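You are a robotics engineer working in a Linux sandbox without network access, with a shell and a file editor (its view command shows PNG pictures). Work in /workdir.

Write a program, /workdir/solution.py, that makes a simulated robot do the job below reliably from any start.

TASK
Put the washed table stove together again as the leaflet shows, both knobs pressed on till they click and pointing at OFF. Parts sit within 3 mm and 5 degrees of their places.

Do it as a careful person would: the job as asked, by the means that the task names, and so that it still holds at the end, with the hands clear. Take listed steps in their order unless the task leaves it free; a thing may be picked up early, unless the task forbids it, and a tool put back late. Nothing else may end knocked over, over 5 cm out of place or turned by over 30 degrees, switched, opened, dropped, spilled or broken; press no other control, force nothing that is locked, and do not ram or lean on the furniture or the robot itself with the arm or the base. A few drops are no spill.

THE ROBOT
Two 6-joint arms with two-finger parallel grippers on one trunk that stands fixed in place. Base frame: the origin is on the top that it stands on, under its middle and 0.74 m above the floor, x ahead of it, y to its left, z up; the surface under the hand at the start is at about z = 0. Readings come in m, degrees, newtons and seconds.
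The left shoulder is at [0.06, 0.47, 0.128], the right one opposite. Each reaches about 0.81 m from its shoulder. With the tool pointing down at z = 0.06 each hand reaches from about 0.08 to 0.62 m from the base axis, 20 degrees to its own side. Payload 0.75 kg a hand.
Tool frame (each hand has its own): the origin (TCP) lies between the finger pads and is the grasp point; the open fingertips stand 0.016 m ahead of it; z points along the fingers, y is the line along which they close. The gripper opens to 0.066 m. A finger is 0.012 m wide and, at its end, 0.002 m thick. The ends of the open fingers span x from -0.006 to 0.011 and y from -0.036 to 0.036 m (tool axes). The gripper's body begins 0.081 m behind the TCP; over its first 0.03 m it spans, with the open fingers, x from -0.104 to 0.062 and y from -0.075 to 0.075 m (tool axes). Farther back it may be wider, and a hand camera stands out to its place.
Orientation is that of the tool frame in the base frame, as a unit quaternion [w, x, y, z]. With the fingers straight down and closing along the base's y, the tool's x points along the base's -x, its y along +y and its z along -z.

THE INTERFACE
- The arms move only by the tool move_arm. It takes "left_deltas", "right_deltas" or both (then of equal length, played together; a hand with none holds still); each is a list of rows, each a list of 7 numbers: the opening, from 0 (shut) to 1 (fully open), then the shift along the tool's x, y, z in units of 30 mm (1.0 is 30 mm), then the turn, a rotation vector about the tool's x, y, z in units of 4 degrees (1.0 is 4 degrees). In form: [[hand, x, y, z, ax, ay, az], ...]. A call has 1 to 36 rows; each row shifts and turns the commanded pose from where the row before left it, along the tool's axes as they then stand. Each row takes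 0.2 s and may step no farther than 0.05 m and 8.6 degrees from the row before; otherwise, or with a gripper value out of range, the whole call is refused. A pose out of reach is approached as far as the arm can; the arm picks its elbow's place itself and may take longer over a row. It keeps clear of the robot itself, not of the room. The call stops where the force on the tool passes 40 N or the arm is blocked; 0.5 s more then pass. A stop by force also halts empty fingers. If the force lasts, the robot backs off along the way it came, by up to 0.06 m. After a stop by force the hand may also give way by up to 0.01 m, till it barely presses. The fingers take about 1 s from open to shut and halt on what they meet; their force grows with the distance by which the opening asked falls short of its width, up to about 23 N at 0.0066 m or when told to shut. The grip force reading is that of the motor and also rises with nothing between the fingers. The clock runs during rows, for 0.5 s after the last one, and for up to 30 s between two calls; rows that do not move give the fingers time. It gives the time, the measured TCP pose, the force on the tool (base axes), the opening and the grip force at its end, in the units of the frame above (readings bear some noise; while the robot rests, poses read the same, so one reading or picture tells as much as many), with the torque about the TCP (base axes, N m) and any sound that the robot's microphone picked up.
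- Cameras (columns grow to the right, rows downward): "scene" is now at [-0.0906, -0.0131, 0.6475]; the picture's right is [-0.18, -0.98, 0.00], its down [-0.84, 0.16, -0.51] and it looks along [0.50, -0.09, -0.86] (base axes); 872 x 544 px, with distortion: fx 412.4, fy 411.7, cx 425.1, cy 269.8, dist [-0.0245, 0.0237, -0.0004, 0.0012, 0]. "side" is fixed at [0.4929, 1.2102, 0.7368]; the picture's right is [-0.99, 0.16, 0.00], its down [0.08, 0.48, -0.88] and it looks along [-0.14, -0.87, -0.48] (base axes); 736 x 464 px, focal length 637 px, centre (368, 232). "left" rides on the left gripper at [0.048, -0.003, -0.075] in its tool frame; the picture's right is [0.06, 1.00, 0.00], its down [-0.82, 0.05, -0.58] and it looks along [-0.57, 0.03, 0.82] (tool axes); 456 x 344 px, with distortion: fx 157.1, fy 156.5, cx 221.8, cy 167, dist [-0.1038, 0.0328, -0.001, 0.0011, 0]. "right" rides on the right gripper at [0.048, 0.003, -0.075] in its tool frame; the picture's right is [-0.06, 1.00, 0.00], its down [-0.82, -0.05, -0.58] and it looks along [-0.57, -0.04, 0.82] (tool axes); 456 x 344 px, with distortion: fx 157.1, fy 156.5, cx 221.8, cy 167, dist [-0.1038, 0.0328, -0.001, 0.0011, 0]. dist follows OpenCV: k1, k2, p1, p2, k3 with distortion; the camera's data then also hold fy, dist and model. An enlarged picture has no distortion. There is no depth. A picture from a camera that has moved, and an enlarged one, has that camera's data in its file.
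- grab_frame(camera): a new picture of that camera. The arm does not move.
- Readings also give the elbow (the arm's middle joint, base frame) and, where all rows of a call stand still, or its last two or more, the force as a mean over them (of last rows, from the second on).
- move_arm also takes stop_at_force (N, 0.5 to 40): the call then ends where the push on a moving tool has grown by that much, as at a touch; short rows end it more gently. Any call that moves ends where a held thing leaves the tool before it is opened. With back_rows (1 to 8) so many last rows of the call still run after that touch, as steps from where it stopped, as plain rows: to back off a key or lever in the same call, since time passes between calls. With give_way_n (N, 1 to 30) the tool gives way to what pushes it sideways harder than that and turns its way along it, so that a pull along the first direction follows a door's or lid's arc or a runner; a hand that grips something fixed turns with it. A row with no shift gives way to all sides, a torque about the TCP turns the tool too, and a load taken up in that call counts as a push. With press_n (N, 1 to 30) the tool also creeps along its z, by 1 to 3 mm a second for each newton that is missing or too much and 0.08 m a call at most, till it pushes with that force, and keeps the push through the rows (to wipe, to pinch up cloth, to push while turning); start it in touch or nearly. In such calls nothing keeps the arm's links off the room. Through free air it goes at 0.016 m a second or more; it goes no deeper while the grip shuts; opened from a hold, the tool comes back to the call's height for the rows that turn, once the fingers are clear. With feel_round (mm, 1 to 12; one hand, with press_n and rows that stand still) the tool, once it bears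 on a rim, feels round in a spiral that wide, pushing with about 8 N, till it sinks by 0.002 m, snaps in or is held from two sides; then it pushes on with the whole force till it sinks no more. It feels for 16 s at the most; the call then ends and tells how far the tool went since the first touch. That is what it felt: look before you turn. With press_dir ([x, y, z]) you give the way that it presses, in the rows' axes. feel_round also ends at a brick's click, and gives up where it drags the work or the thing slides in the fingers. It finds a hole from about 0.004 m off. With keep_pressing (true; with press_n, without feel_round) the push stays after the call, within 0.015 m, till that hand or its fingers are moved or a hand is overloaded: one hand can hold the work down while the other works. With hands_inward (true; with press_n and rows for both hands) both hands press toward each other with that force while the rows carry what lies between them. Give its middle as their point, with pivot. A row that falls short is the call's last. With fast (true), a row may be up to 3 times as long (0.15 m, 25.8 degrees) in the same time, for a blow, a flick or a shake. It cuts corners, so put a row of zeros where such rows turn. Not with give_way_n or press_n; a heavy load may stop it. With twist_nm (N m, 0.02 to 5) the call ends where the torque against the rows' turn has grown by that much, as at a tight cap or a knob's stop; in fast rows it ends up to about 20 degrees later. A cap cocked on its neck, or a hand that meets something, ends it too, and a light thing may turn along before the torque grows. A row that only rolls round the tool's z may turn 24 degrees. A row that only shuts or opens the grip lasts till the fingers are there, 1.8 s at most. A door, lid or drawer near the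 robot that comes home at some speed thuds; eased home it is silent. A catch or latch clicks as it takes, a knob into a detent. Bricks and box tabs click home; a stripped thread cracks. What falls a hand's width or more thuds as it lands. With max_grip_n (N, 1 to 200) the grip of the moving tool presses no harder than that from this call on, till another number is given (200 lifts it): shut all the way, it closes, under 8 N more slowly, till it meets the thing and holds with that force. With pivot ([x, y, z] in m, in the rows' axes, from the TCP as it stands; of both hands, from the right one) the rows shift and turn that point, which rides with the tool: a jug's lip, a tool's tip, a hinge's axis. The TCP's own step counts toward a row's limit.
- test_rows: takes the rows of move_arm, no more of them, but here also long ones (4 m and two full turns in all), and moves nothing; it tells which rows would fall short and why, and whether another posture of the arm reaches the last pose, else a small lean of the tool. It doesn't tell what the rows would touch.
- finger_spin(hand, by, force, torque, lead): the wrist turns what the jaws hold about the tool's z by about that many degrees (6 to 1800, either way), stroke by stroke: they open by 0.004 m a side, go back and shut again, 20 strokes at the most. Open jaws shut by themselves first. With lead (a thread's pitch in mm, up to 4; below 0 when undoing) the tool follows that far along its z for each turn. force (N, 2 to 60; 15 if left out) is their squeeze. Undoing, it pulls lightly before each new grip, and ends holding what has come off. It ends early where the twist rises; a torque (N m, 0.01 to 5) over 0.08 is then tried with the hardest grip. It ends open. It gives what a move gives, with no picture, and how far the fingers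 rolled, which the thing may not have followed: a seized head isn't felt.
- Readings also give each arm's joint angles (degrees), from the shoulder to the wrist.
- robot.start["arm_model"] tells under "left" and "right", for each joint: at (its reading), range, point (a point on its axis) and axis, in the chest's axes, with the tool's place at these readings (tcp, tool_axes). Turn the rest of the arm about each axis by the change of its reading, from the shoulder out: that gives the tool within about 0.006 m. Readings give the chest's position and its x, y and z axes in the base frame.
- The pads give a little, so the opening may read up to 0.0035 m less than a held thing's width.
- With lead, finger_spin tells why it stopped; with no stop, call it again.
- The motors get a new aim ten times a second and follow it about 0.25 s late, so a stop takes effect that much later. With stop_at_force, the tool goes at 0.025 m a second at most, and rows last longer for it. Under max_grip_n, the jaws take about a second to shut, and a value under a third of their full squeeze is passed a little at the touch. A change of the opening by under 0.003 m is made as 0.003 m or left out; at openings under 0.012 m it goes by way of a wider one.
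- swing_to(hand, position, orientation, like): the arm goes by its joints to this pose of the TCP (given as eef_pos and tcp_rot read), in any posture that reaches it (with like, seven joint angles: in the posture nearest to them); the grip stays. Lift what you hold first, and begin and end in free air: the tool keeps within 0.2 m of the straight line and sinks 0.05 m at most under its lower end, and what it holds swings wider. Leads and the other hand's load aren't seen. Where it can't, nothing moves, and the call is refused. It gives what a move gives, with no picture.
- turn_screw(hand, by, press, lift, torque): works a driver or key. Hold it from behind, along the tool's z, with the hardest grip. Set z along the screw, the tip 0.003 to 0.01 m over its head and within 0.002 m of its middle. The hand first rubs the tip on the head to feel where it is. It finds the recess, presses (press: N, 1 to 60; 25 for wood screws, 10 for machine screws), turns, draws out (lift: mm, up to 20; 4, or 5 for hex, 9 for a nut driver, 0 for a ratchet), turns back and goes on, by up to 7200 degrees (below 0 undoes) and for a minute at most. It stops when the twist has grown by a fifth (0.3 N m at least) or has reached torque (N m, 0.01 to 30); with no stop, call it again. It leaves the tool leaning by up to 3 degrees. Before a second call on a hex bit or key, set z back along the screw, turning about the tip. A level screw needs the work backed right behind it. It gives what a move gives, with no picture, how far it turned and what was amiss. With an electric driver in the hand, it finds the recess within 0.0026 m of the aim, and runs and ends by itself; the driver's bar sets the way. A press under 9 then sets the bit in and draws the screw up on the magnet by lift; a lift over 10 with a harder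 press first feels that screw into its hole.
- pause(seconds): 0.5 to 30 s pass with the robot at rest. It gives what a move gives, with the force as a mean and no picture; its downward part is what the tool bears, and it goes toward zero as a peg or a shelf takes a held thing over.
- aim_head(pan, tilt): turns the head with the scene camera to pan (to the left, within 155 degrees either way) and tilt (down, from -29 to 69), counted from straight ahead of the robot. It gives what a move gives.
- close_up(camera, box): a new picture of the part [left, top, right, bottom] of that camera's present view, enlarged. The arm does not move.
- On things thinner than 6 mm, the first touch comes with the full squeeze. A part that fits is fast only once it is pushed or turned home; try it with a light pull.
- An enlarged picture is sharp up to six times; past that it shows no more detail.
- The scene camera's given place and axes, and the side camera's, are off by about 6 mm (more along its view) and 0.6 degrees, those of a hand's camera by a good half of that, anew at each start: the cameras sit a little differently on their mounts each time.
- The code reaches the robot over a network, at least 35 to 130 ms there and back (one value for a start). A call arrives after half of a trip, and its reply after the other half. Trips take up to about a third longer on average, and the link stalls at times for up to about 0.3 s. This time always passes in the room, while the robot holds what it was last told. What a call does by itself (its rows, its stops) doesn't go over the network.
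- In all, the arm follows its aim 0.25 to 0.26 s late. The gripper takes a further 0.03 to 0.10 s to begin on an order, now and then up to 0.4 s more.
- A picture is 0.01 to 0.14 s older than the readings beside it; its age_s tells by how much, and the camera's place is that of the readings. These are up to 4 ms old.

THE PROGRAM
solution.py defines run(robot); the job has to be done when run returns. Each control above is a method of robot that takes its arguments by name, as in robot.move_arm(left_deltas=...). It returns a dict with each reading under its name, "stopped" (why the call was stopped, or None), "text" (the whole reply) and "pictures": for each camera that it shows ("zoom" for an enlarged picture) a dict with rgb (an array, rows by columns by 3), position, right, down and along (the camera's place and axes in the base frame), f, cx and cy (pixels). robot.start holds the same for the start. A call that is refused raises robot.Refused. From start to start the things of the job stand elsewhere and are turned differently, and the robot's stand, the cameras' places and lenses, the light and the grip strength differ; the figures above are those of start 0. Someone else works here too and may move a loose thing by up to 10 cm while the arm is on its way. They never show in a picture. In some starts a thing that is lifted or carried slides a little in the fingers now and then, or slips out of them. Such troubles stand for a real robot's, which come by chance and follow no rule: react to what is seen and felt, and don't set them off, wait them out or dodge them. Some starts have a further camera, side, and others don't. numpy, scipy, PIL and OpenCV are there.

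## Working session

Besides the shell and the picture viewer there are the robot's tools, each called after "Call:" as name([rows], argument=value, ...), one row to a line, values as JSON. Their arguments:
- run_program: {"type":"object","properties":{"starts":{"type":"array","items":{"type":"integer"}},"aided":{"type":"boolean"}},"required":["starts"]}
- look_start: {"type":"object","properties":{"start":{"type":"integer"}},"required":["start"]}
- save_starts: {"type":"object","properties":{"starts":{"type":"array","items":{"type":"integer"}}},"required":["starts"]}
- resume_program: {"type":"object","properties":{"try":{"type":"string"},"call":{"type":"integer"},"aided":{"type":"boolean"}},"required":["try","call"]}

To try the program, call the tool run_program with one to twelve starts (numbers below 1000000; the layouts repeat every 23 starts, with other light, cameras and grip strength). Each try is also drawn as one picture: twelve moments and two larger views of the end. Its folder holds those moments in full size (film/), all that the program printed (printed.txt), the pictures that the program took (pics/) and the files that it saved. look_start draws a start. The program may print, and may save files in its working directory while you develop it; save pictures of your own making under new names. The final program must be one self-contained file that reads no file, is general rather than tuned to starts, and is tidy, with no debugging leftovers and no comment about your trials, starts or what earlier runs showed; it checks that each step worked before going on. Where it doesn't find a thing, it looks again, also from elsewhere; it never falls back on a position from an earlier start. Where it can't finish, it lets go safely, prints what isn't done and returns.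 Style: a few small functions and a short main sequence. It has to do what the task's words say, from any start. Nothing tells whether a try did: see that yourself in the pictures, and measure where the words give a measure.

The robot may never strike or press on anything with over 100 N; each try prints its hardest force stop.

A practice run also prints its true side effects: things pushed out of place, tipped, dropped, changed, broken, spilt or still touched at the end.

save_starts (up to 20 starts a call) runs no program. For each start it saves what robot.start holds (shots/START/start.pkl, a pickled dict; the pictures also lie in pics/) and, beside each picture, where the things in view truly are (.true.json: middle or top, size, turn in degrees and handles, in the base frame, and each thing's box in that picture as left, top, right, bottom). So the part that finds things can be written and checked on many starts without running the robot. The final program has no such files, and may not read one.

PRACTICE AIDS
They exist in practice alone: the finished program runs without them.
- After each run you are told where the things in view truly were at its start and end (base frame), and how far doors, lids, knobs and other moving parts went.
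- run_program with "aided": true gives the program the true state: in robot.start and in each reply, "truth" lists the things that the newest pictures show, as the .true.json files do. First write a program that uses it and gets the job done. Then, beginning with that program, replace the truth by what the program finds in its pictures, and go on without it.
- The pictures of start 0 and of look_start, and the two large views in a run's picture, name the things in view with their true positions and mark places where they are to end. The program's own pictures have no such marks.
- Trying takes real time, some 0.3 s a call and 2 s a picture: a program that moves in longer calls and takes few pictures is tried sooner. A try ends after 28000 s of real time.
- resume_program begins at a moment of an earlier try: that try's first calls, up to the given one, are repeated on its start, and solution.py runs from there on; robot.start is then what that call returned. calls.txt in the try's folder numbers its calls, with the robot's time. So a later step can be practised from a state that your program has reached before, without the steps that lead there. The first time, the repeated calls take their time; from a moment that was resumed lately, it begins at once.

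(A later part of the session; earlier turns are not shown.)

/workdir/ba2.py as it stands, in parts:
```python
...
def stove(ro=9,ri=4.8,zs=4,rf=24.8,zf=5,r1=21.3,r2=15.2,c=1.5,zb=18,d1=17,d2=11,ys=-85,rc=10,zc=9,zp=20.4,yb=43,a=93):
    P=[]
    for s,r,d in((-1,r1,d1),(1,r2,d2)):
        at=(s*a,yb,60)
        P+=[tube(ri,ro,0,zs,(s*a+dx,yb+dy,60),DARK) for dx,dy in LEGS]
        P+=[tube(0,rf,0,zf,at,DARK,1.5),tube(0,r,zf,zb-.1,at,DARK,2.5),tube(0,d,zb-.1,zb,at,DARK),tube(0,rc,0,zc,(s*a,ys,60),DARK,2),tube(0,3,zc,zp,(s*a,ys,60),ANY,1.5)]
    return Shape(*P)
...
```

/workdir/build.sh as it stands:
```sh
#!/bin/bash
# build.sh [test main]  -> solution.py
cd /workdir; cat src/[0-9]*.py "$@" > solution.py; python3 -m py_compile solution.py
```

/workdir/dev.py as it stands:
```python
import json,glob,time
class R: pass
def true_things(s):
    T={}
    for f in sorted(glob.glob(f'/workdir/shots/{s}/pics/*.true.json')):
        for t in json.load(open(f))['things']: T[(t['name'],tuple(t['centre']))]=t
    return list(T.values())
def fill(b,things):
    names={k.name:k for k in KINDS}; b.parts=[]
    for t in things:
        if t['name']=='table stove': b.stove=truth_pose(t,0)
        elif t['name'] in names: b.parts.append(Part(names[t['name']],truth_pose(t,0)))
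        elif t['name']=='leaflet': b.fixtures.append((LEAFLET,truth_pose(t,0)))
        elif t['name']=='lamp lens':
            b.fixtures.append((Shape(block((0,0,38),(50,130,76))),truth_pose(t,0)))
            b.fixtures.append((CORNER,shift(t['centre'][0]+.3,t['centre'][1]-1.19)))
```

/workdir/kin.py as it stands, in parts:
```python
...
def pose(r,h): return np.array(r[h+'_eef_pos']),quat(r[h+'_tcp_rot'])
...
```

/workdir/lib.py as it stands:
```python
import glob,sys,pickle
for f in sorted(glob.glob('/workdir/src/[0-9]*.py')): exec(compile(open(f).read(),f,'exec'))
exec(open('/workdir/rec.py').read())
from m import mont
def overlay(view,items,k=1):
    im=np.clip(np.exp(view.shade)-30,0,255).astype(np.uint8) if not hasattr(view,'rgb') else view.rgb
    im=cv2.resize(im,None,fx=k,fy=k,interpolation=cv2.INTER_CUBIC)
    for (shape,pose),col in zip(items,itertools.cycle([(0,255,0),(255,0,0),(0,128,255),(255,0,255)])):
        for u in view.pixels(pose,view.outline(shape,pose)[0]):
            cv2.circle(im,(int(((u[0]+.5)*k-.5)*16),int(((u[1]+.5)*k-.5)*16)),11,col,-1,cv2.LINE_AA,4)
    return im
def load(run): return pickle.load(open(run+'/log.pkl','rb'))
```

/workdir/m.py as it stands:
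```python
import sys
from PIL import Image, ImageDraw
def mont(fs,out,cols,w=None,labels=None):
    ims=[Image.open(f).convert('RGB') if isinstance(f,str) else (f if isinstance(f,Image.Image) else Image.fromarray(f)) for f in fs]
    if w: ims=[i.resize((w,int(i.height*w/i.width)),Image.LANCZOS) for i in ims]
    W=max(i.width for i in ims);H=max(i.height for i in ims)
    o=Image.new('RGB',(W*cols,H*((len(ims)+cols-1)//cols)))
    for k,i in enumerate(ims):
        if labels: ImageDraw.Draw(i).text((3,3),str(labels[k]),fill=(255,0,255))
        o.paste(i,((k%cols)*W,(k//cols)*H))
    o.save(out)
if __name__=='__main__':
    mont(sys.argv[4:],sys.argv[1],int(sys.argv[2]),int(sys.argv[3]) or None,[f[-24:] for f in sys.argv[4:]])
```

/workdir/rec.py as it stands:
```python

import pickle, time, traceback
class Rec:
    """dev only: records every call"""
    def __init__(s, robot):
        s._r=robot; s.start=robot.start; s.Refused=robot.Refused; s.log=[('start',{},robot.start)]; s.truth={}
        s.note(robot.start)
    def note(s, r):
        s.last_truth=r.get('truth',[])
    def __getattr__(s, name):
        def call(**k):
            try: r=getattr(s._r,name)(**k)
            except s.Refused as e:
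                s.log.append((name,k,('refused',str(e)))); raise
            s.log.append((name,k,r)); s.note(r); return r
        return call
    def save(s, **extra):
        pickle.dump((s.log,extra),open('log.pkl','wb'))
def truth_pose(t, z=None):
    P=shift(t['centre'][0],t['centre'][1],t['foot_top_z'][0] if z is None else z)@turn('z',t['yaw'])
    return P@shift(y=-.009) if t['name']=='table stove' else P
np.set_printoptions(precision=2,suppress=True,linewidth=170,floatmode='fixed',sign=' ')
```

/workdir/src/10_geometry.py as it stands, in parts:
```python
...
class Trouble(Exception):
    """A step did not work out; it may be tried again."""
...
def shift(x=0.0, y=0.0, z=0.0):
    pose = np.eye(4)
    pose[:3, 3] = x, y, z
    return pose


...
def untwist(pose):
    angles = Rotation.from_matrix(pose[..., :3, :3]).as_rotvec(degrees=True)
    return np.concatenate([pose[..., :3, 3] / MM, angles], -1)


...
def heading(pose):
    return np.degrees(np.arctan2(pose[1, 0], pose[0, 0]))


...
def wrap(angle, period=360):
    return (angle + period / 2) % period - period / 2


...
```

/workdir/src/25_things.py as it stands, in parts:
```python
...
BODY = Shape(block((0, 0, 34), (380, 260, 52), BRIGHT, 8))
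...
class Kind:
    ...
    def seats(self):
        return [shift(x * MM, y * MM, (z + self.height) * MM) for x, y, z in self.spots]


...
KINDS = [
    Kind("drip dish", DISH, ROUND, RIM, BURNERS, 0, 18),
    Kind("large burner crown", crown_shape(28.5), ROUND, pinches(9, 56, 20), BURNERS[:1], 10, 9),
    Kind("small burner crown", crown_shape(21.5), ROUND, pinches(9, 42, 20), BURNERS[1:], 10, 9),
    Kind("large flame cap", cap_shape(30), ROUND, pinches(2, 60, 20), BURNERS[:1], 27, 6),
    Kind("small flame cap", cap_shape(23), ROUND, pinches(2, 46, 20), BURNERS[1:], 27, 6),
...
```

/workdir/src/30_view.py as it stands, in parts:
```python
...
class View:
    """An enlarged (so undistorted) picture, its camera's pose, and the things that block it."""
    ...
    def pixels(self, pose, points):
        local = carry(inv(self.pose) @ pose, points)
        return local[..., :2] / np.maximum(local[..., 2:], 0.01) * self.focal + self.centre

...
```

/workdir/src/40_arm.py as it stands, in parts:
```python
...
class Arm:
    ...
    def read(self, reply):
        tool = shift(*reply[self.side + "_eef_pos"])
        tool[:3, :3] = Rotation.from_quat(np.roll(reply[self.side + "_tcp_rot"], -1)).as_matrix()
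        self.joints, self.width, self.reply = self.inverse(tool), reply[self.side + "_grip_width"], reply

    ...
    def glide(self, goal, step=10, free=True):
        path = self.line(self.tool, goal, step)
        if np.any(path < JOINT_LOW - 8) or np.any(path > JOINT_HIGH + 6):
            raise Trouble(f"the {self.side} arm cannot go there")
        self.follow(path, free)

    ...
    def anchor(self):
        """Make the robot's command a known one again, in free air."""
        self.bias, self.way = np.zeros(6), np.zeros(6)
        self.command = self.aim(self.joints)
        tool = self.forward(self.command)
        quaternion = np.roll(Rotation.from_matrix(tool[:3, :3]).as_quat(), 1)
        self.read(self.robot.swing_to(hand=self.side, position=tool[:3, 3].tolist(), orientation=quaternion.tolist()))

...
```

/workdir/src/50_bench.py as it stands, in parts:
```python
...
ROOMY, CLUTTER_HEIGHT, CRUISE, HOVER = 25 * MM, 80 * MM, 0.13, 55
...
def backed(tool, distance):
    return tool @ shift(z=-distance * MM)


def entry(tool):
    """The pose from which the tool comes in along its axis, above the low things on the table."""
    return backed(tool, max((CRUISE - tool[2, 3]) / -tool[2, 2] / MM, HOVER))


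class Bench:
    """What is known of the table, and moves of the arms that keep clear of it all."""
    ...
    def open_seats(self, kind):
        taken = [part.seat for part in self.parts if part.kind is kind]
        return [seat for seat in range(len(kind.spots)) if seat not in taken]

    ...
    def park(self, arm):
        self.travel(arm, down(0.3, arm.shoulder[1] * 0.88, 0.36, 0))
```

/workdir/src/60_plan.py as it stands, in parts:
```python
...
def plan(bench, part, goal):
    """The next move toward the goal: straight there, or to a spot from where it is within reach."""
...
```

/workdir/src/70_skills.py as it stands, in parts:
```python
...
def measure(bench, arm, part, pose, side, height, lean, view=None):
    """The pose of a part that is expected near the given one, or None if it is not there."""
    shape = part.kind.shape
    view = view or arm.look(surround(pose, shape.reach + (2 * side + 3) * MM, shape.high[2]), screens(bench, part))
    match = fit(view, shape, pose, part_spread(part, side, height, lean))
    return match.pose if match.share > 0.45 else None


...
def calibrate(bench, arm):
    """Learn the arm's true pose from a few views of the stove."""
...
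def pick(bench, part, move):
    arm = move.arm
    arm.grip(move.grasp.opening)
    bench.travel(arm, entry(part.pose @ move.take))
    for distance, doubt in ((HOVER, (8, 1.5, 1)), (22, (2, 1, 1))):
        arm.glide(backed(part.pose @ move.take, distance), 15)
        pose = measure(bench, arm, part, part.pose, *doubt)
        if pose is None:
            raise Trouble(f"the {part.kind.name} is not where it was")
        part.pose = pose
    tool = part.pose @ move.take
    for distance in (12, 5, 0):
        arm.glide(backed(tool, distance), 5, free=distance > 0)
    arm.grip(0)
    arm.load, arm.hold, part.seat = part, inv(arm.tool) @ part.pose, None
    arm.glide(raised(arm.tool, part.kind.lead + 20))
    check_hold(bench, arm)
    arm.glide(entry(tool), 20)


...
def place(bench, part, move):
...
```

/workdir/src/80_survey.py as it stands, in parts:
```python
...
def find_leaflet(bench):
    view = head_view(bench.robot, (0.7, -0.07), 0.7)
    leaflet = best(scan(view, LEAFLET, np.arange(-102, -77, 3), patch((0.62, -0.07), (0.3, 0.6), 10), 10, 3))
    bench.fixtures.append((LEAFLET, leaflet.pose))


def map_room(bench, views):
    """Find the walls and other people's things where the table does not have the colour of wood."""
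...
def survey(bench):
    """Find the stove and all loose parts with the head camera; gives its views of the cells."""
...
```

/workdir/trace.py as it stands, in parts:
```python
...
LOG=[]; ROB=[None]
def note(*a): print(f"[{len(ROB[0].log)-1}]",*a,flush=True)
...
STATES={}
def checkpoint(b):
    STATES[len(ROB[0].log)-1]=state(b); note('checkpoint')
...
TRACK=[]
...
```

Call:
run_program(starts=[0,5,6,7,9,11,14,18], aided=true)

```text
start 0: the program ran to its end; ended at 34 s after 38 calls; force stops 0; side effects: none; picture: runs/012_start0/film.png
truly, at the start (base frame, m): table stove middle [0.265, -0.057, 0.04], turned -178.0 degrees; drip dish middle [0.188, 0.198, 0.007], turned 62.0 degrees; large burner crown middle [0.131, 0.33, 0.011], turned 66.0 degrees; large flame cap middle [0.36, 0.395, 0.005], turned 48.0 degrees; pan stand middle [0.384, 0.191, 0.025], turned 179.0 degrees; knob bezel middle [0.61, 0.339, 0.004], turned 116.0 degrees; drip dish middle [0.163, -0.324, 0.007], turned 29.0 degrees; small burner crown middle [0.168, -0.562, 0.011], turned -59.0 degrees; small flame cap middle [0.557, -0.406, 0.005], turned 155.0 degrees; pan stand middle [0.405, -0.405, 0.025], turned -116.0 degrees; knob bezel middle [0.422, -0.555, 0.004], turned 28.0 degrees; stove knob middle [0.563, 0.209, 0.014], turned 26.0 degrees; stove knob middle [0.493, -0.623, 0.014], turned 168.0 degrees; thumb nut middle [0.299, 0.465, 0.009], turned -90.0 degrees; thumb nut middle [0.239, 0.465, 0.009], turned -90.0 degrees; lamp lens middle [0.469, 0.505, 0.038], turned -90.0 degrees
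truly, at the end (base frame, m): table stove middle [0.265, -0.057, 0.04], turned -178.0 degrees; drip dish middle [0.188, 0.198, 0.007], turned 62.0 degrees; large burner crown middle [0.131, 0.33, 0.011], turned 66.0 degrees; large flame cap middle [0.36, 0.395, 0.005], turned 48.0 degrees; pan stand middle [0.384, 0.191, 0.025], turned 179.0 degrees; knob bezel middle [0.61, 0.339, 0.004], turned 116.0 degrees; drip dish middle [0.163, -0.324, 0.007], turned 29.0 degrees; small burner crown middle [0.168, -0.562, 0.011], turned -59.0 degrees; small flame cap middle [0.557, -0.406, 0.005], turned 155.0 degrees; pan stand middle [0.405, -0.405, 0.025], turned -116.0 degrees; knob bezel middle [0.422, -0.555, 0.004], turned 28.0 degrees; stove knob middle [0.563, 0.209, 0.014], turned 26.0 degrees; stove knob middle [0.493, -0.623, 0.014], turned 168.0 degrees; thumb nut middle [0.299, 0.465, 0.009], turned -90.0 degrees; thumb nut middle [0.239, 0.465, 0.009], turned -90.0 degrees; lamp lens middle [0.469, 0.505, 0.038], turned -90.0 degrees

start 5: the program ran to its end; ended at 32 s after 38 calls; force stops 0; side effects: none; picture: runs/012_start5/film.png
truly, at the start (base frame, m): table stove middle [0.277, -0.058, 0.04], turned -175.0 degrees; drip dish middle [0.168, 0.199, 0.007], turned 161.0 degrees; large burner crown middle [0.452, 0.153, 0.011], turned -81.0 degrees; large flame cap middle [0.324, 0.361, 0.005], turned -83.0 degrees; pan stand middle [0.597, 0.258, 0.025], turned -5.0 degrees; knob bezel middle [0.418, 0.335, 0.004], turned 70.0 degrees; drip dish middle [0.452, -0.569, 0.007], turned 89.0 degrees; small burner crown middle [0.193, -0.425, 0.011], turned 164.0 degrees; small flame cap middle [0.498, -0.289, 0.005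], turned -154.0 degrees; pan stand middle [0.333, -0.338, 0.025], turned -71.0 degrees; knob bezel middle [0.681, -0.512, 0.004], turned -96.0 degrees; stove knob middle [0.333, 0.272, 0.014], turned -171.0 degrees; stove knob middle [0.491, -0.417, 0.014], turned 177.0 degrees; lamp lens middle [0.469, 0.505, 0.038], turned -90.0 degrees; thumb nut middle [0.299, 0.465, 0.009], turned -90.0 degrees; thumb nut middle [0.239, 0.465, 0.009], turned -90.0 degrees
truly, at the end (base frame, m): table stove middle [0.277, -0.058, 0.04], turned -175.0 degrees; drip dish middle [0.168, 0.199, 0.007], turned 161.0 degrees; large burner crown middle [0.452, 0.153, 0.011], turned -81.0 degrees; large flame cap middle [0.324, 0.361, 0.005], turned -83.0 degrees; pan stand middle [0.597, 0.258, 0.025], turned -5.0 degrees; knob bezel middle [0.418, 0.335, 0.004], turned 70.0 degrees; drip dish middle [0.452, -0.569, 0.007], turned 89.0 degrees; small burner crown middle [0.193, -0.425, 0.011], turned 164.0 degrees; small flame cap middle [0.498, -0.289, 0.005], turned -154.0 degrees; pan stand middle [0.333, -0.338, 0.025], turned -71.0 degrees; knob bezel middle [0.681, -0.512, 0.004], turned -96.0 degrees; stove knob middle [0.333, 0.272, 0.014], turned -171.0 degrees; stove knob middle [0.491, -0.417, 0.014], turned 177.0 degrees; thumb nut middle [0.299, 0.465, 0.009], turned -90.0 degrees; thumb nut middle [0.239, 0.465, 0.009], turned -90.0 degrees; lamp lens middle [0.469, 0.505, 0.038], turned -90.0 degrees

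start 6: the program ran to its end; ended at 35 s after 38 calls; force stops 0; side effects: none; picture: runs/012_start6/film.png
truly, at the start (base frame, m): table stove middle [0.217, -0.207, 0.04], turned -179.0 degrees; drip dish middle [0.326, 0.01, 0.007], turned 3.0 degrees; large burner crown middle [0.149, 0.188, 0.011], turned 165.0 degrees; large flame cap middle [0.626, 0.283, 0.005], turned 97.0 degrees; pan stand middle [0.604, 0.136, 0.025], turned -19.0 degrees; knob bezel middle [0.376, 0.161, 0.004], turned 40.0 degrees; drip dish middle [0.231, -0.466, 0.007], turned -161.0 degrees; small burner crown middle [0.284, -0.637, 0.011], turned 168.0 degrees; small flame cap middle [0.61, -0.573, 0.005], turned -72.0 degrees; pan stand middle [0.408, -0.501, 0.025], turned -72.0 degrees; knob bezel middle [0.438, -0.706, 0.004], turned 56.0 degrees; stove knob middle [0.29, 0.21, 0.014], turned -98.0 degrees; stove knob middle [0.51, -0.373, 0.014], turned 81.0 degrees; lamp lens middle [0.469, 0.405, 0.038], turned -90.0 degrees; carbon cartridge middle [0.484, 0.545, 0.02], turned -90.0 degrees; fan guard middle [0.304, 0.51, 0.011], turned -90.0 degrees
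truly, at the end (base frame, m): table stove middle [0.217, -0.207, 0.04], turned -179.0 degrees; drip dish middle [0.326, 0.01, 0.007], turned 3.0 degrees; large burner crown middle [0.149, 0.188, 0.011], turned 165.0 degrees; large flame cap middle [0.626, 0.283, 0.005], turned 97.0 degrees; pan stand middle [0.604, 0.136, 0.025], turned -19.0 degrees; knob bezel middle [0.376, 0.161, 0.004], turned 40.0 degrees; drip dish middle [0.231, -0.466, 0.007], turned -161.0 degrees; small burner crown middle [0.284, -0.637, 0.011], turned 168.0 degrees; small flame cap middle [0.61, -0.573, 0.005], turned -72.0 degrees; pan stand middle [0.408, -0.501, 0.025], turned -72.0 degrees; knob bezel middle [0.438, -0.706, 0.004], turned 56.0 degrees; stove knob middle [0.29, 0.21, 0.014], turned -98.0 degrees; stove knob middle [0.51, -0.373, 0.014], turned 81.0 degrees; thumb nut middle [0.299, 0.365, 0.009], turned -90.0 degrees; lamp lens middle [0.469, 0.405, 0.038], turned -90.0 degrees; thumb nut middle [0.239, 0.365, 0.009], turned -90.0 degrees

start 7: the program ran to its end; ended at 32 s after 38 calls; force stops 0; side effects: none; picture: runs/012_start7/film.png
truly, at the start (base frame, m): table stove middle [0.308, -0.09, 0.04], turned -90.0 degrees; drip dish middle [0.202, 0.2, 0.007], turned 177.0 degrees; large burner crown middle [0.052, 0.222, 0.011], turned 53.0 degrees; large flame cap middle [0.211, 0.373, 0.005], turned -30.0 degrees; pan stand middle [0.358, 0.22, 0.025], turned -96.0 degrees; knob bezel middle [0.377, 0.365, 0.004], turned 97.0 degrees; drip dish middle [0.046, -0.303, 0.007], turned -172.0 degrees; small burner crown middle [0.281, -0.334, 0.011], turned -99.0 degrees; small flame cap middle [0.311, -0.544, 0.005], turned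 166.0 degrees; pan stand middle [0.398, -0.375, 0.025], turned -90.0 degrees; knob bezel middle [0.534, -0.505, 0.004], turned 99.0 degrees; stove knob middle [0.637, 0.232, 0.014], turned 91.0 degrees; stove knob middle [0.55, -0.604, 0.014], turned 29.0 degrees; lamp lens middle [0.419, 0.505, 0.038], turned -90.0 degrees; thumb nut middle [0.249, 0.465, 0.009], turned -90.0 degrees; thumb nut middle [0.189, 0.465, 0.009], turned -90.0 degrees
truly, at the end (base frame, m): table stove middle [0.308, -0.09, 0.04], turned -90.0 degrees; drip dish middle [0.202, 0.2, 0.007], turned 177.0 degrees; large burner crown middle [0.052, 0.222, 0.011], turned 53.0 degrees; large flame cap middle [0.211, 0.373, 0.005], turned -30.0 degrees; pan stand middle [0.358, 0.22, 0.025], turned -96.0 degrees; knob bezel middle [0.377, 0.365, 0.004], turned 97.0 degrees; drip dish middle [0.046, -0.303, 0.007], turned -172.0 degrees; small burner crown middle [0.281, -0.334, 0.011], turned -99.0 degrees; small flame cap middle [0.311, -0.544, 0.005], turned 166.0 degrees; pan stand middle [0.398, -0.375, 0.025], turned -90.0 degrees; knob bezel middle [0.534, -0.505, 0.004], turned 99.0 degrees; stove knob middle [0.637, 0.232, 0.014], turned 91.0 degrees; stove knob middle [0.55, -0.604, 0.014], turned 29.0 degrees; lamp lens middle [0.419, 0.505, 0.038], turned -90.0 degrees; thumb nut middle [0.249, 0.465, 0.009], turned -90.0 degrees; thumb nut middle [0.189, 0.465, 0.009], turned -90.0 degrees

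start 9: the program ran to its end; ended at 32 s after 38 calls; force stops 0; side effects: none; picture: runs/012_start9/film.png
truly, at the start (base frame, m): table stove middle [0.308, -0.04, 0.04], turned -90.0 degrees; drip dish middle [0.215, 0.282, 0.007], turned -125.0 degrees; large burner crown middle [0.043, 0.247, 0.011], turned 107.0 degrees; large flame cap middle [0.479, 0.451, 0.005], turned 66.0 degrees; pan stand middle [0.403, 0.257, 0.025], turned 77.0 degrees; knob bezel middle [0.064, 0.336, 0.004], turned -152.0 degrees; drip dish middle [0.04, -0.281, 0.007], turned 33.0 degrees; small burner crown middle [0.255, -0.386, 0.011], turned 131.0 degrees; small flame cap middle [0.558, -0.415, 0.005], turned 93.0 degrees; pan stand middle [0.383, -0.348, 0.025], turned -93.0 degrees; knob bezel middle [0.444, -0.506, 0.004], turned -8.0 degrees; stove knob middle [0.611, 0.253, 0.014], turned -49.0 degrees; stove knob middle [0.35, -0.573, 0.014], turned 3.0 degrees; lamp lens middle [0.419, 0.555, 0.038], turned -90.0 degrees; thumb nut middle [0.249, 0.515, 0.009], turned -90.0 degrees; thumb nut middle [0.189, 0.515, 0.009], turned -90.0 degrees
truly, at the end (base frame, m): table stove middle [0.308, -0.04, 0.04], turned -90.0 degrees; drip dish middle [0.215, 0.282, 0.007], turned -125.0 degrees; large burner crown middle [0.043, 0.247, 0.011], turned 107.0 degrees; large flame cap middle [0.479, 0.451, 0.005], turned 66.0 degrees; pan stand middle [0.403, 0.257, 0.025], turned 77.0 degrees; knob bezel middle [0.064, 0.336, 0.004], turned -152.0 degrees; drip dish middle [0.04, -0.281, 0.007], turned 33.0 degrees; small burner crown middle [0.255, -0.386, 0.011], turned 131.0 degrees; small flame cap middle [0.558, -0.415, 0.005],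 turned 93.0 degrees; pan stand middle [0.383, -0.348, 0.025], turned -93.0 degrees; knob bezel middle [0.444, -0.506, 0.004], turned -8.0 degrees; stove knob middle [0.611, 0.253, 0.014], turned -49.0 degrees; stove knob middle [0.35, -0.573, 0.014], turned 3.0 degrees; lamp lens middle [0.419, 0.555, 0.038], turned -90.0 degrees; thumb nut middle [0.249, 0.515, 0.009], turned -90.0 degrees; thumb nut middle [0.189, 0.515, 0.009], turned -90.0 degrees

start 11: the program ran to its end; ended at 32 s after 38 calls; force stops 0; side effects: none; picture: runs/012_start11/film.png
truly, at the start (base frame, m): table stove middle [0.297, -0.117, 0.04], turned 175.0 degrees; drip dish middle [0.075, 0.122, 0.007], turned -83.0 degrees; large burner crown middle [0.306, 0.356, 0.011], turned 153.0 degrees; large flame cap middle [0.401, 0.334, 0.005], turned 144.0 degrees; pan stand middle [0.436, 0.193, 0.025], turned 176.0 degrees; knob bezel middle [0.251, 0.175, 0.004], turned 76.0 degrees; drip dish middle [0.215, -0.458, 0.007], turned -15.0 degrees; small burner crown middle [0.352, -0.577, 0.011], turned -59.0 degrees; small flame cap middle [0.527, -0.321, 0.005], turned 61.0 degrees; pan stand middle [0.387, -0.398, 0.025], turned -108.0 degrees; knob bezel middle [0.241, -0.57, 0.004], turned 178.0 degrees; stove knob middle [0.617, 0.217, 0.014], turned -31.0 degrees; stove knob middle [0.544, -0.462, 0.014], turned 151.0 degrees; lamp lens middle [0.469, 0.505, 0.038], turned -90.0 degrees; thumb nut middle [0.299, 0.465, 0.009], turned -90.0 degrees; thumb nut middle [0.239, 0.465, 0.009], turned -90.0 degrees
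truly, at the end (base frame, m): table stove middle [0.297, -0.117, 0.04], turned 175.0 degrees; drip dish middle [0.075, 0.122, 0.007], turned -83.0 degrees; large burner crown middle [0.306, 0.356, 0.011], turned 153.0 degrees; large flame cap middle [0.401, 0.334, 0.005], turned 144.0 degrees; pan stand middle [0.436, 0.193, 0.025], turned 176.0 degrees; knob bezel middle [0.251, 0.175, 0.004], turned 76.0 degrees; drip dish middle [0.215, -0.458, 0.007], turned -15.0 degrees; small burner crown middle [0.352, -0.577, 0.011], turned -59.0 degrees; small flame cap middle [0.527, -0.321, 0.005], turned 61.0 degrees; pan stand middle [0.387, -0.398, 0.025], turned -108.0 degrees; knob bezel middle [0.241, -0.57, 0.004], turned 178.0 degrees; stove knob middle [0.617, 0.217, 0.014], turned -31.0 degrees; stove knob middle [0.544, -0.462, 0.014], turned 151.0 degrees; thumb nut middle [0.299, 0.465, 0.009], turned -90.0 degrees; thumb nut middle [0.239, 0.465, 0.009], turned -90.0 degrees; lamp lens middle [0.469, 0.505, 0.038], turned -90.0 degrees

start 14: the program ran to its end; ended at 32 s after 38 calls; force stops 0; side effects: none; picture: runs/012_start14/film.png
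truly, at the start (base frame, m): table stove middle [0.286, -0.171, 0.04], turned 171.0 degrees; drip dish middle [0.248, 0.126, 0.007], turned -125.0 degrees; large burner crown middle [0.353, 0.265, 0.011], turned -96.0 degrees; large flame cap middle [0.484, 0.284, 0.005], turned -99.0 degrees; pan stand middle [0.458, 0.144, 0.025], turned -91.0 degrees; knob bezel middle [0.224, 0.281, 0.004], turned -160.0 degrees; drip dish middle [0.18, -0.614, 0.007], turned -53.0 degrees; small burner crown middle [0.245, -0.446, 0.011], turned -148.0 degrees; small flame cap middle [0.574, -0.487, 0.005], turned -150.0 degrees; pan stand middle [0.375, -0.537, 0.025], turned 102.0 degrees; knob bezel middle [0.413, -0.662, 0.004], turned 86.0 degrees; stove knob middle [0.659, 0.099, 0.014], turned -129.0 degrees; stove knob middle [0.5, -0.71, 0.014], turned -53.0 degrees; fan guard middle [0.304, 0.51, 0.011], turned -90.0 degrees; thumb nut middle [0.299, 0.365, 0.009], turned -90.0 degrees; lamp lens middle [0.469, 0.405, 0.038], turned -90.0 degrees
truly, at the end (base frame, m): table stove middle [0.286, -0.171, 0.04], turned 171.0 degrees; drip dish middle [0.248, 0.126, 0.007], turned -125.0 degrees; large burner crown middle [0.353, 0.265, 0.011], turned -96.0 degrees; large flame cap middle [0.484, 0.284, 0.005], turned -99.0 degrees; pan stand middle [0.458, 0.144, 0.025], turned -91.0 degrees; knob bezel middle [0.224, 0.281, 0.004], turned -160.0 degrees; drip dish middle [0.18, -0.614, 0.007], turned -53.0 degrees; small burner crown middle [0.245, -0.446, 0.011], turned -148.0 degrees; small flame cap middle [0.574, -0.487, 0.005], turned -150.0 degrees; pan stand middle [0.375, -0.537, 0.025], turned 102.0 degrees; knob bezel middle [0.413, -0.662, 0.004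], turned 86.0 degrees; stove knob middle [0.659, 0.099, 0.014], turned -129.0 degrees; stove knob middle [0.5, -0.71, 0.014], turned -53.0 degrees; thumb nut middle [0.299, 0.365, 0.009], turned -90.0 degrees; lamp lens middle [0.469, 0.405, 0.038], turned -90.0 degrees; thumb nut middle [0.239, 0.365, 0.009], turned -90.0 degrees

start 18: the program ran to its end; ended at 33 s after 38 calls; force stops 0; side effects: none; picture: runs/012_start18/film.png
truly, at the start (base frame, m): table stove middle [0.384, -0.091, 0.04], turned -88.0 degrees; drip dish middle [0.166, 0.221, 0.007], turned -85.0 degrees; large burner crown middle [0.348, 0.403, 0.011], turned -86.0 degrees; large flame cap middle [0.31, 0.196, 0.005], turned 174.0 degrees; pan stand middle [0.461, 0.189, 0.025], turned 0.0 degrees; knob bezel middle [0.584, 0.357, 0.004], turned -128.0 degrees; drip dish middle [0.118, -0.269, 0.007], turned 133.0 degrees; small burner crown middle [0.386, -0.538, 0.011], turned -61.0 degrees; small flame cap middle [0.633, -0.55, 0.005], turned -124.0 degrees; pan stand middle [0.437, -0.413, 0.025], turned -89.0 degrees; knob bezel middle [0.289, -0.463, 0.004], turned 168.0 degrees; stove knob middle [0.475, 0.321, 0.014], turned 47.0 degrees; stove knob middle [0.632, -0.468, 0.014], turned -133.0 degrees; lamp lens middle [0.469, 0.505, 0.038], turned -90.0 degrees; thumb nut middle [0.299, 0.465, 0.009], turned -90.0 degrees; thumb nut middle [0.239, 0.465, 0.009], turned -90.0 degrees
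truly, at the end (base frame, m): table stove middle [0.384, -0.091, 0.04], turned -88.0 degrees; drip dish middle [0.166, 0.221, 0.007], turned -85.0 degrees; large burner crown middle [0.348, 0.403, 0.011], turned -86.0 degrees; large flame cap middle [0.31, 0.196, 0.005], turned 174.0 degrees; pan stand middle [0.461, 0.189, 0.025], turned 0.0 degrees; knob bezel middle [0.584, 0.357, 0.004], turned -128.0 degrees; drip dish middle [0.118, -0.269, 0.007], turned 133.0 degrees; small burner crown middle [0.386, -0.538, 0.011], turned -61.0 degrees; small flame cap middle [0.633, -0.55, 0.005], turned -124.0 degrees; pan stand middle [0.437, -0.413, 0.025], turned -89.0 degrees; knob bezel middle [0.289, -0.463, 0.004], turned 168.0 degrees; stove knob middle [0.475, 0.321, 0.014], turned 47.0 degrees; stove knob middle [0.632, -0.468, 0.014], turned -133.0 degrees; thumb nut middle [0.299, 0.465, 0.009], turned -90.0 degrees; thumb nut middle [0.239, 0.465, 0.009], turned -90.0 degrees; lamp lens middle [0.469, 0.505, 0.038], turned -90.0 degrees
```

```bash
cd /workdir; cat > a22.py <<'E'
from lib import *
import time
class R: pass
ims=[]
for s in map(int,sys.argv[1:]):
    d=pickle.load(open(f'runs/012_start{s}/heads.pkl','rb')); r=R(); r.start=pickle.load(open(f'shots/{s%23}/start.pkl','rb'))
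    def head_view(robot,place,radius):
        k,p,P=min(d['views'],key=lambda v:norm(np.subtract(v[0][0],place))+abs(v[0][1]-radius)); v=View(p,P); v.rgb=p['rgb']; return v
    globals().update(head_view=head_view); Bench.park=lambda *a:None
    _best=best
    b=Bench(r); t0=time.time(); views=survey(b); t1=time.time(); find_leaflet(b); map_room(b,views)
    T={t['name']:t for t in d['things']}
    out=[f"{s} {t1-t0:.0f}s+{time.time()-t1:.0f} stove {untwist(inv(truth_pose(T['table stove'],0))@b.stove)[[0,1,5]]} n={len(b.parts)}"]
    if 'leaflet' in T: out.append(f"leaflet {untwist(inv(truth_pose(T['leaflet'],0))@b.fixtures[-2][1])[[0,1,5]]}")
    out.append(f"walls {(b.fixtures[-1][1][:2,3]-np.array(T['lamp lens']['centre'][:2]))}\n   ")
    for p in b.parts:
        t=min([t for t in d['things'] if t['name']==p.kind.name],key=lambda t:norm(t['centre'][:2]-p.pose[:2,3]))
        out.append(f"{p.kind.name.split()[-1][:3]} {norm(t['centre'][:2]-p.pose[:2,3])*1000:.0f}"+(f"/{wrap(t['yaw']-heading(p.pose),360/p.kind.turns):.0f}" if p.kind.turns<5 else ''))
    print(*out,flush=True)
    v=head_view(r,(.7,-.07),.7); im=overlay(v,b.fixtures[-2:]+[(BODY,b.stove)]+[(p.kind.shape,p.pose) for p in b.parts])
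    for u in v.pixels(np.eye(4),np.pad(b.clutter.data,((0,0),(0,1)))): cv2.circle(im,(int(u[0]),int(u[1])),1,(0,255,255),-1)
    cv2.imwrite(f'v/s{s}.png',im[...,::-1])
E
python3 a22.py 0 5 6 7 & python3 a22.py 9 11 14 18; wait; python3 m.py v/a.png 2 0 v/s0.png v/s6.png v/s14.png v/s18.png
```

```text
Traceback (most recent call last):
  File "/workdir/a22.py", line 11, in <module>
    b=Bench(r); t0=time.time(); views=survey(b); t1=time.time(); find_leaflet(b); map_room(b,views)
                                      ~~~~~~^^^
  File "/workdir/src/80_survey.py", line 105, in survey
    bench.put_stove(find_stove(bench))
                    ~~~~~~~~~~^^^^^^^
  File "/workdir/src/80_survey.py", line 44, in find_stove
    view = head_view(bench.robot, place, radius)
  File "/workdir/src/80_survey.py", line 13, in head_view
    robot.aim_head(pan=float(pan), tilt=float(min(dip, 68.5)))
    ^^^^^^^^^^^^^^
AttributeError: 'R' object has no attribute 'aim_head'
Traceback (most recent call last):
  File "/workdir/a22.py", line 11, in <module>
    b=Bench(r); t0=time.time(); views=survey(b); t1=time.time(); find_leaflet(b); map_room(b,views)
                                      ~~~~~~^^^
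  File "/workdir/src/80_survey.py", line 105, in survey
    bench.put_stove(find_stove(bench))
                    ~~~~~~~~~~^^^^^^^
  File "/workdir/src/80_survey.py", line 44, in find_stove
    view = head_view(bench.robot, place, radius)
  File "/workdir/src/80_survey.py", line 13, in head_view
    robot.aim_head(pan=float(pan), tilt=float(min(dip, 68.5)))
    ^^^^^^^^^^^^^^
AttributeError: 'R' object has no attribute 'aim_head'
Traceback (most recent call last):
  File "/workdir/m.py", line 13, in <module>
    mont(sys.argv[4:],sys.argv[1],int(sys.argv[2]),int(sys.argv[3]) or None,[f[-24:] for f in sys.argv[4:]])
    ~~~~^^^^^^^^^^^^^^^^^^^^^^^^^^^^^^^^^^^^^^^^^^^^^^^^^^^^^^^^^^^^^^^^^^^^^^^^^^^^^^^^^^^^^^^^^^^^^^^^^^^^
  File "/workdir/m.py", line 4, in mont
    ims=[Image.open(f).convert('RGB') if isinstance(f,str) else (f if isinstance(f,Image.Image) else Image.fromarray(f)) for f in fs]
         ~~~~~~~~~~^^^
FileNotFoundError: [Errno 2] No such file or directory: 'v/s0.png'
```

View /workdir/v/a.png

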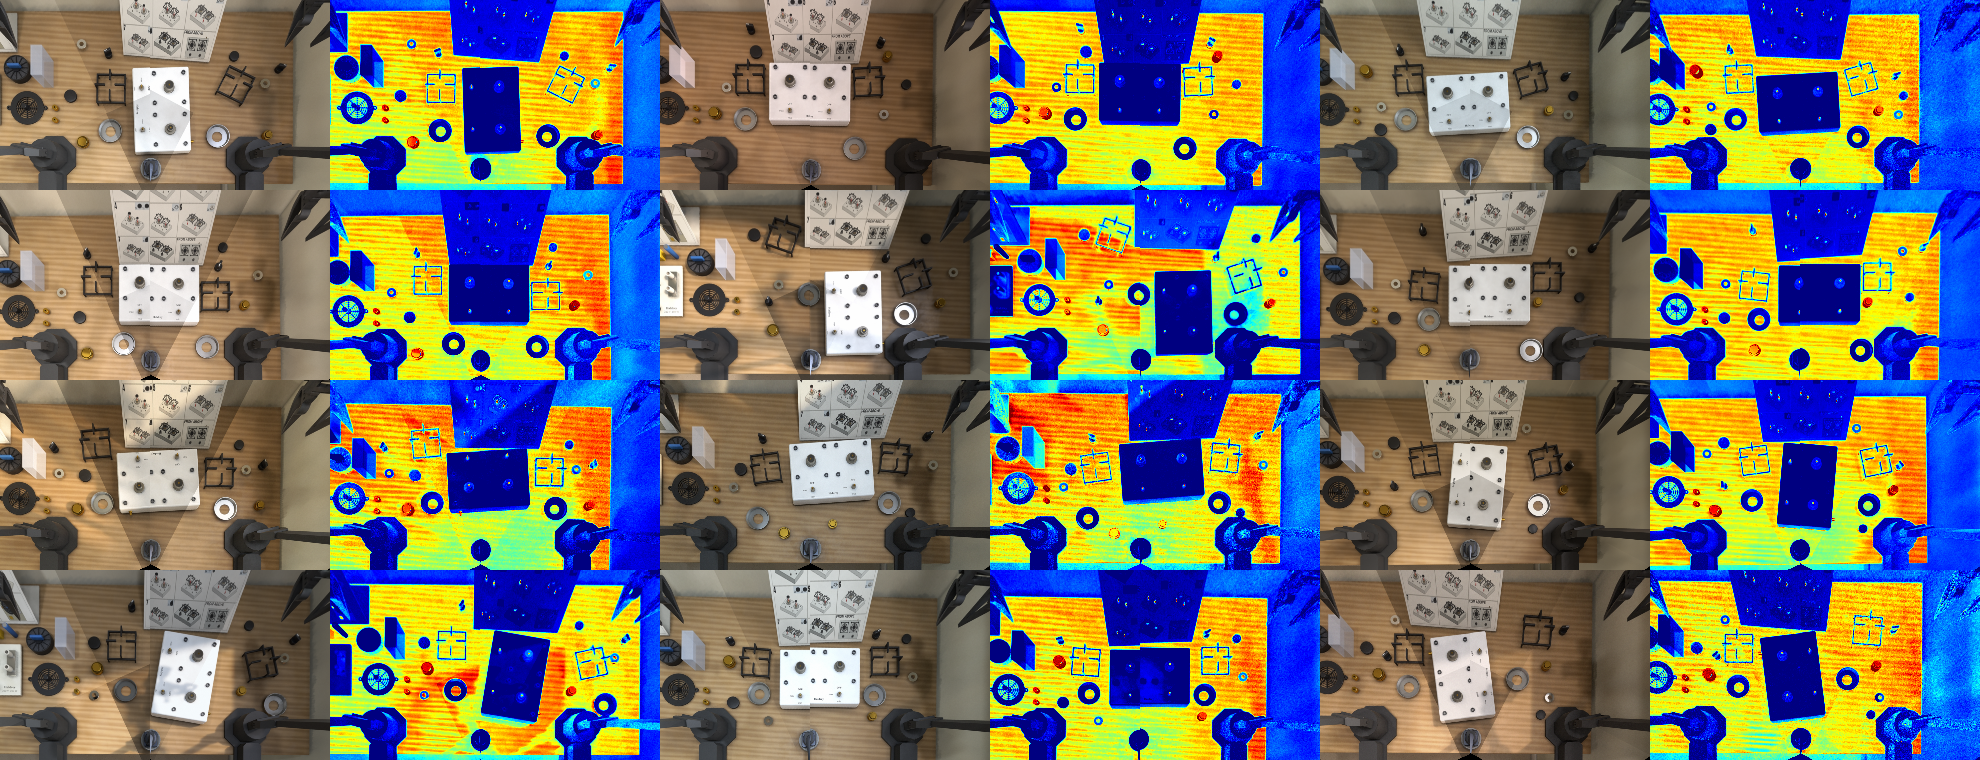

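```bash
cd /workdir; sed -i 's/^from lib import \*/exec(open("lib.py").read())/' a22.py; sed -i 's/^for f in sorted(glob.glob(.\/workdir\/src/for f in sorted(glob.glob('"'"'\/workdir\/src/' lib.py
python3 a22.py 0 5 6 7 & python3 a22.py 9 11 14 18; wait; python3 m.py v/a.png 2 0 v/s0.png v/s6.png v/s14.png v/s18.png
```

```text
0 32s+1 stove [-6.29 -1.38 -0.18] n=12 walls [ 0.32 -1.21]
    sta 10/0 sta 9/-0 dis 8 dis 7 cap 7 cro 8 cap 10 bez 10 bez 9 cro 7 kno 9/17 kno 4/180
9 32s+1 stove [ 8.49 -7.67  0.88] n=8 walls [ 0.30 -1.19]
    dis 11 dis 16 cap 16 cro 14 cap 364 bez 15 bez 27 cro 16
5 30s+0 stove [-9.00 -1.13 -0.26] n=10 walls [ 0.33 -1.22]
    sta 13/0 dis 10 dis 15 cap 13 cro 14 cap 14 bez 15 bez 19 cro 12 kno 15/-176
11 31s+0 stove [-4.57 -0.27 -0.36] n=11 walls [ 0.33 -1.21]
    sta 10/0 sta 9/0 dis 6 dis 9 cap 9 cro 7 cap 11 bez 7 bez 10 cro 10 kno 12/5
6 27s+1 stove [ 3.21 -3.34  0.26] n=11 walls [ 0.31 -1.20]
    sta 5/0 sta 6/-0 dis 6 dis 4 cap 6 cro 3 cap 8 bez 5 bez 7 cro 7 kno 4/55
14 27s+1 stove [ 3.07 -2.32 -0.59] n=11 walls [ 0.31 -1.20]
    sta 5/0 sta 3/0 dis 5 dis 3 cap 4 cro 4 cap 6 bez 3 bez 3 cro 5 kno 11/180
7 27s+1 stove [-4.31 -4.12 -0.25] n=11 walls [ 0.32 -1.20]
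    sta 6/0 sta 4/-0 dis 5 dis 5 cap 6 cro 5 cap 6 bez 7 bez 5 cro 5 kno 7/0
18 26s+1 stove [ 1.86 -6.32 -0.59] n=11 walls [ 0.31 -1.20]
    sta 5/1 sta 3/0 dis 2 dis 4 cap 4 cro 6 cap 4 bez 4 bez 7 cro 4 kno 8/-179
```

```bash
cd /workdir; python3 - <<'E'
p='src/70_skills.py'; s=open(p).read()
s=s.replace('''    for distance, doubt in ((HOVER, (8, 1.5, 1)), (22, (2, 1, 1))):
        arm.glide(backed(part.pose @ move.take, distance), 15)
        pose = measure(bench, arm, part, part.pose, *doubt)
        if pose is None:
            raise Trouble(f"the {part.kind.name} is not where it was")
        part.pose = pose
''','''    for distance, doubt in ((None, (10, 1.5, 1)), (22, (2, 1, 1))):
        if distance: arm.glide(backed(part.pose @ move.take, distance), 15)
        pose = measure(bench, arm, part, part.pose, *doubt)
        if pose is None:
            raise Trouble(f"the {part.kind.name} is not where it was")
        part.pose = pose
''').replace("match.share > 0.45 else","match.share > 0.35 else")
open(p,'w').write(s)
E
cat >> dev.py <<'E'
def aided_survey(b):
    for arm in b.arms: b.park(arm)
    T={}
    for pan in (22,-25):
        b.robot.aim_head(pan=pan,tilt=58)
        for t in b.robot.grab_frame(camera='scene')['truth']: T[t['name'],tuple(t['centre'])]=t
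    keep=[p for p in b.parts if p.seat is not None]; del b.fixtures[3:]
    fill(b,list(T.values())); b.stove=b.stove@shift(y=-.0045)
    b.parts=keep+[p for p in b.parts if not any(q.kind is p.kind and norm((q.pose-p.pose)[:2,3])<.01 for q in keep)]
E
cat > t5.py <<'E'
exec(open('/workdir/dev.py').read())
VERBOSE=True
def run(robot):
    robot=ROB[0]=Rec(robot)
    try:
        b=Bench(robot)
        for arm in b.arms: arm.anchor()
        aided_survey(b)
        for arm in b.arms: calibrate(b,arm); b.park(arm)
        for kind in KINDS[-2:]:
          for j in (0,1):
            for attempt in range(3):
                parts=[p for p in b.parts if p.kind is kind and p.seat is None]; seats=b.open_seats(kind)
                p=min(parts,key=lambda p:p.pose[1,3]); k=min(seats,key=lambda k:(b.stove@kind.seats()[k])[1,3]); s=b.stove@kind.seats()[k]
                checkpoint(b)
                m=plan(b,p,s); note('====',kind.name,m.arm.side,m.cost,m.final)
                try: pick(b,p,m)
                except Trouble as e: note(e); m.arm.glide(entry(m.arm.tool)); aided_survey(b); continue
                note('width',m.arm.width); place(b,p,m); p.seat=k; p.pose=s
                b.park(m.arm); break
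    except Exception: traceback.print_exc(file=sys.stdout)
    finally: robot.save(fits=LOG,states=STATES,track=TRACK); print('\n'*3000)
E
./build.sh rec.py trace.py t5.py
```

```text
(no output)
```

Call:
run_program(starts=[3,17], aided=true)

```text
start 3: the program ran to its end; ended at 244 s after 135 calls; force stops 0; side effects: none; picture: runs/013_start3/film.png
truly, at the start (base frame, m): table stove middle [0.315, 0.011, 0.04], turned -87.0 degrees; drip dish middle [0.249, 0.32, 0.007], turned -100.0 degrees; large burner crown middle [0.487, 0.516, 0.011], turned -110.0 degrees; large flame cap middle [0.201, 0.449, 0.005], turned -124.0 degrees; pan stand middle [0.441, 0.299, 0.025], turned -87.0 degrees; knob bezel middle [0.313, 0.444, 0.004], turned -68.0 degrees; drip dish middle [0.161, -0.284, 0.007], turned -163.0 degrees; small burner crown middle [0.291, -0.386, 0.011], turned 13.0 degrees; small flame cap middle [0.37, -0.515, 0.005], turned -23.0 degrees; pan stand middle [0.439, -0.296, 0.025], turned -74.0 degrees; knob bezel middle [0.273, -0.487, 0.004], turned -39.0 degrees; stove knob middle [0.59, 0.349, 0.014], turned 80.0 degrees; stove knob middle [0.462, -0.47, 0.014], turned -164.0 degrees; leaflet middle [0.657, 0.006, 0.133], turned -92.0 degrees
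truly, at the end (base frame, m): table stove middle [0.315, 0.011, 0.04], turned -87.0 degrees; drip dish middle [0.249, 0.32, 0.007], turned -100.0 degrees; large burner crown middle [0.487, 0.516, 0.011], turned -110.0 degrees; large flame cap middle [0.201, 0.449, 0.005], turned -124.0 degrees; pan stand middle [0.441, 0.299, 0.025], turned -87.0 degrees; knob bezel middle [0.211, 0.097, 0.064], turned -132.0 degrees; drip dish middle [0.161, -0.284, 0.007], turned -163.0 degrees; small burner crown middle [0.291, -0.386, 0.011], turned 13.0 degrees; small flame cap middle [0.37, -0.515, 0.005], turned -23.0 degrees; pan stand middle [0.439, -0.296, 0.025], turned -74.0 degrees; knob bezel middle [0.221, -0.088, 0.064], turned -27.0 degrees; stove knob middle [0.213, 0.111, 0.09], turned -92.0 degrees; stove knob middle [0.221, -0.088, 0.083], turned -86.0 degrees; thumb nut middle [0.299, 0.565, 0.009], turned -90.0 degrees; thumb nut middle [0.239, 0.565, 0.009], turned -90.0 degrees; lamp lens middle [0.469, 0.605, 0.038], turned -90.0 degrees

start 17: the program ran to its end; ended at 234 s after 136 calls; force stops 0; side effects: th knob large is still touched; picture: runs/013_start17/film.png
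truly, at the start (base frame, m): table stove middle [0.301, -0.047, 0.04], turned -90.0 degrees; drip dish middle [0.237, 0.252, 0.007], turned -89.0 degrees; large burner crown middle [0.393, 0.402, 0.011], turned 11.0 degrees; large flame cap middle [0.192, 0.384, 0.005], turned 117.0 degrees; pan stand middle [0.386, 0.266, 0.025], turned -93.0 degrees; knob bezel middle [0.102, 0.205, 0.004], turned 153.0 degrees; drip dish middle [0.227, -0.326, 0.007], turned -92.0 degrees; small burner crown middle [0.121, -0.315, 0.011], turned -76.0 degrees; small flame cap middle [0.517, -0.488, 0.005], turned -171.0 degrees; pan stand middle [0.391, -0.373, 0.025], turned -89.0 degrees; knob bezel middle [0.323, -0.52, 0.004], turned 151.0 degrees; stove knob middle [0.498, 0.397, 0.014], turned -164.0 degrees; stove knob middle [0.532, -0.332, 0.014], turned -152.0 degrees; leaflet middle [0.587, -0.049, 0.133], turned -88.0 degrees
truly, at the end (base frame, m): table stove middle [0.301, -0.047, 0.04], turned -90.0 degrees; drip dish middle [0.237, 0.252, 0.007], turned -89.0 degrees; large burner crown middle [0.393, 0.402, 0.011], turned 11.0 degrees; large flame cap middle [0.192, 0.384, 0.005], turned 117.0 degrees; pan stand middle [0.386, 0.266, 0.025], turned -93.0 degrees; knob bezel middle [0.202, 0.046, 0.064], turned 165.0 degrees; drip dish middle [0.227, -0.326, 0.007], turned -92.0 degrees; small burner crown middle [0.121, -0.315, 0.011], turned -76.0 degrees; small flame cap middle [0.517, -0.488, 0.005], turned -171.0 degrees; pan stand middle [0.391, -0.373, 0.025], turned -89.0 degrees; knob bezel middle [0.202, -0.141, 0.064], turned -134.0 degrees; stove knob middle [0.296, 0.42, 0.349], turned -91.0 degrees; stove knob middle [0.202, -0.141, 0.083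], turned -90.0 degrees; lamp lens middle [0.419, 0.555, 0.038], turned -90.0 degrees; thumb nut middle [0.249, 0.515, 0.009], turned -90.0 degrees; thumb nut middle [0.189, 0.515, 0.009], turned -90.0 degrees
```

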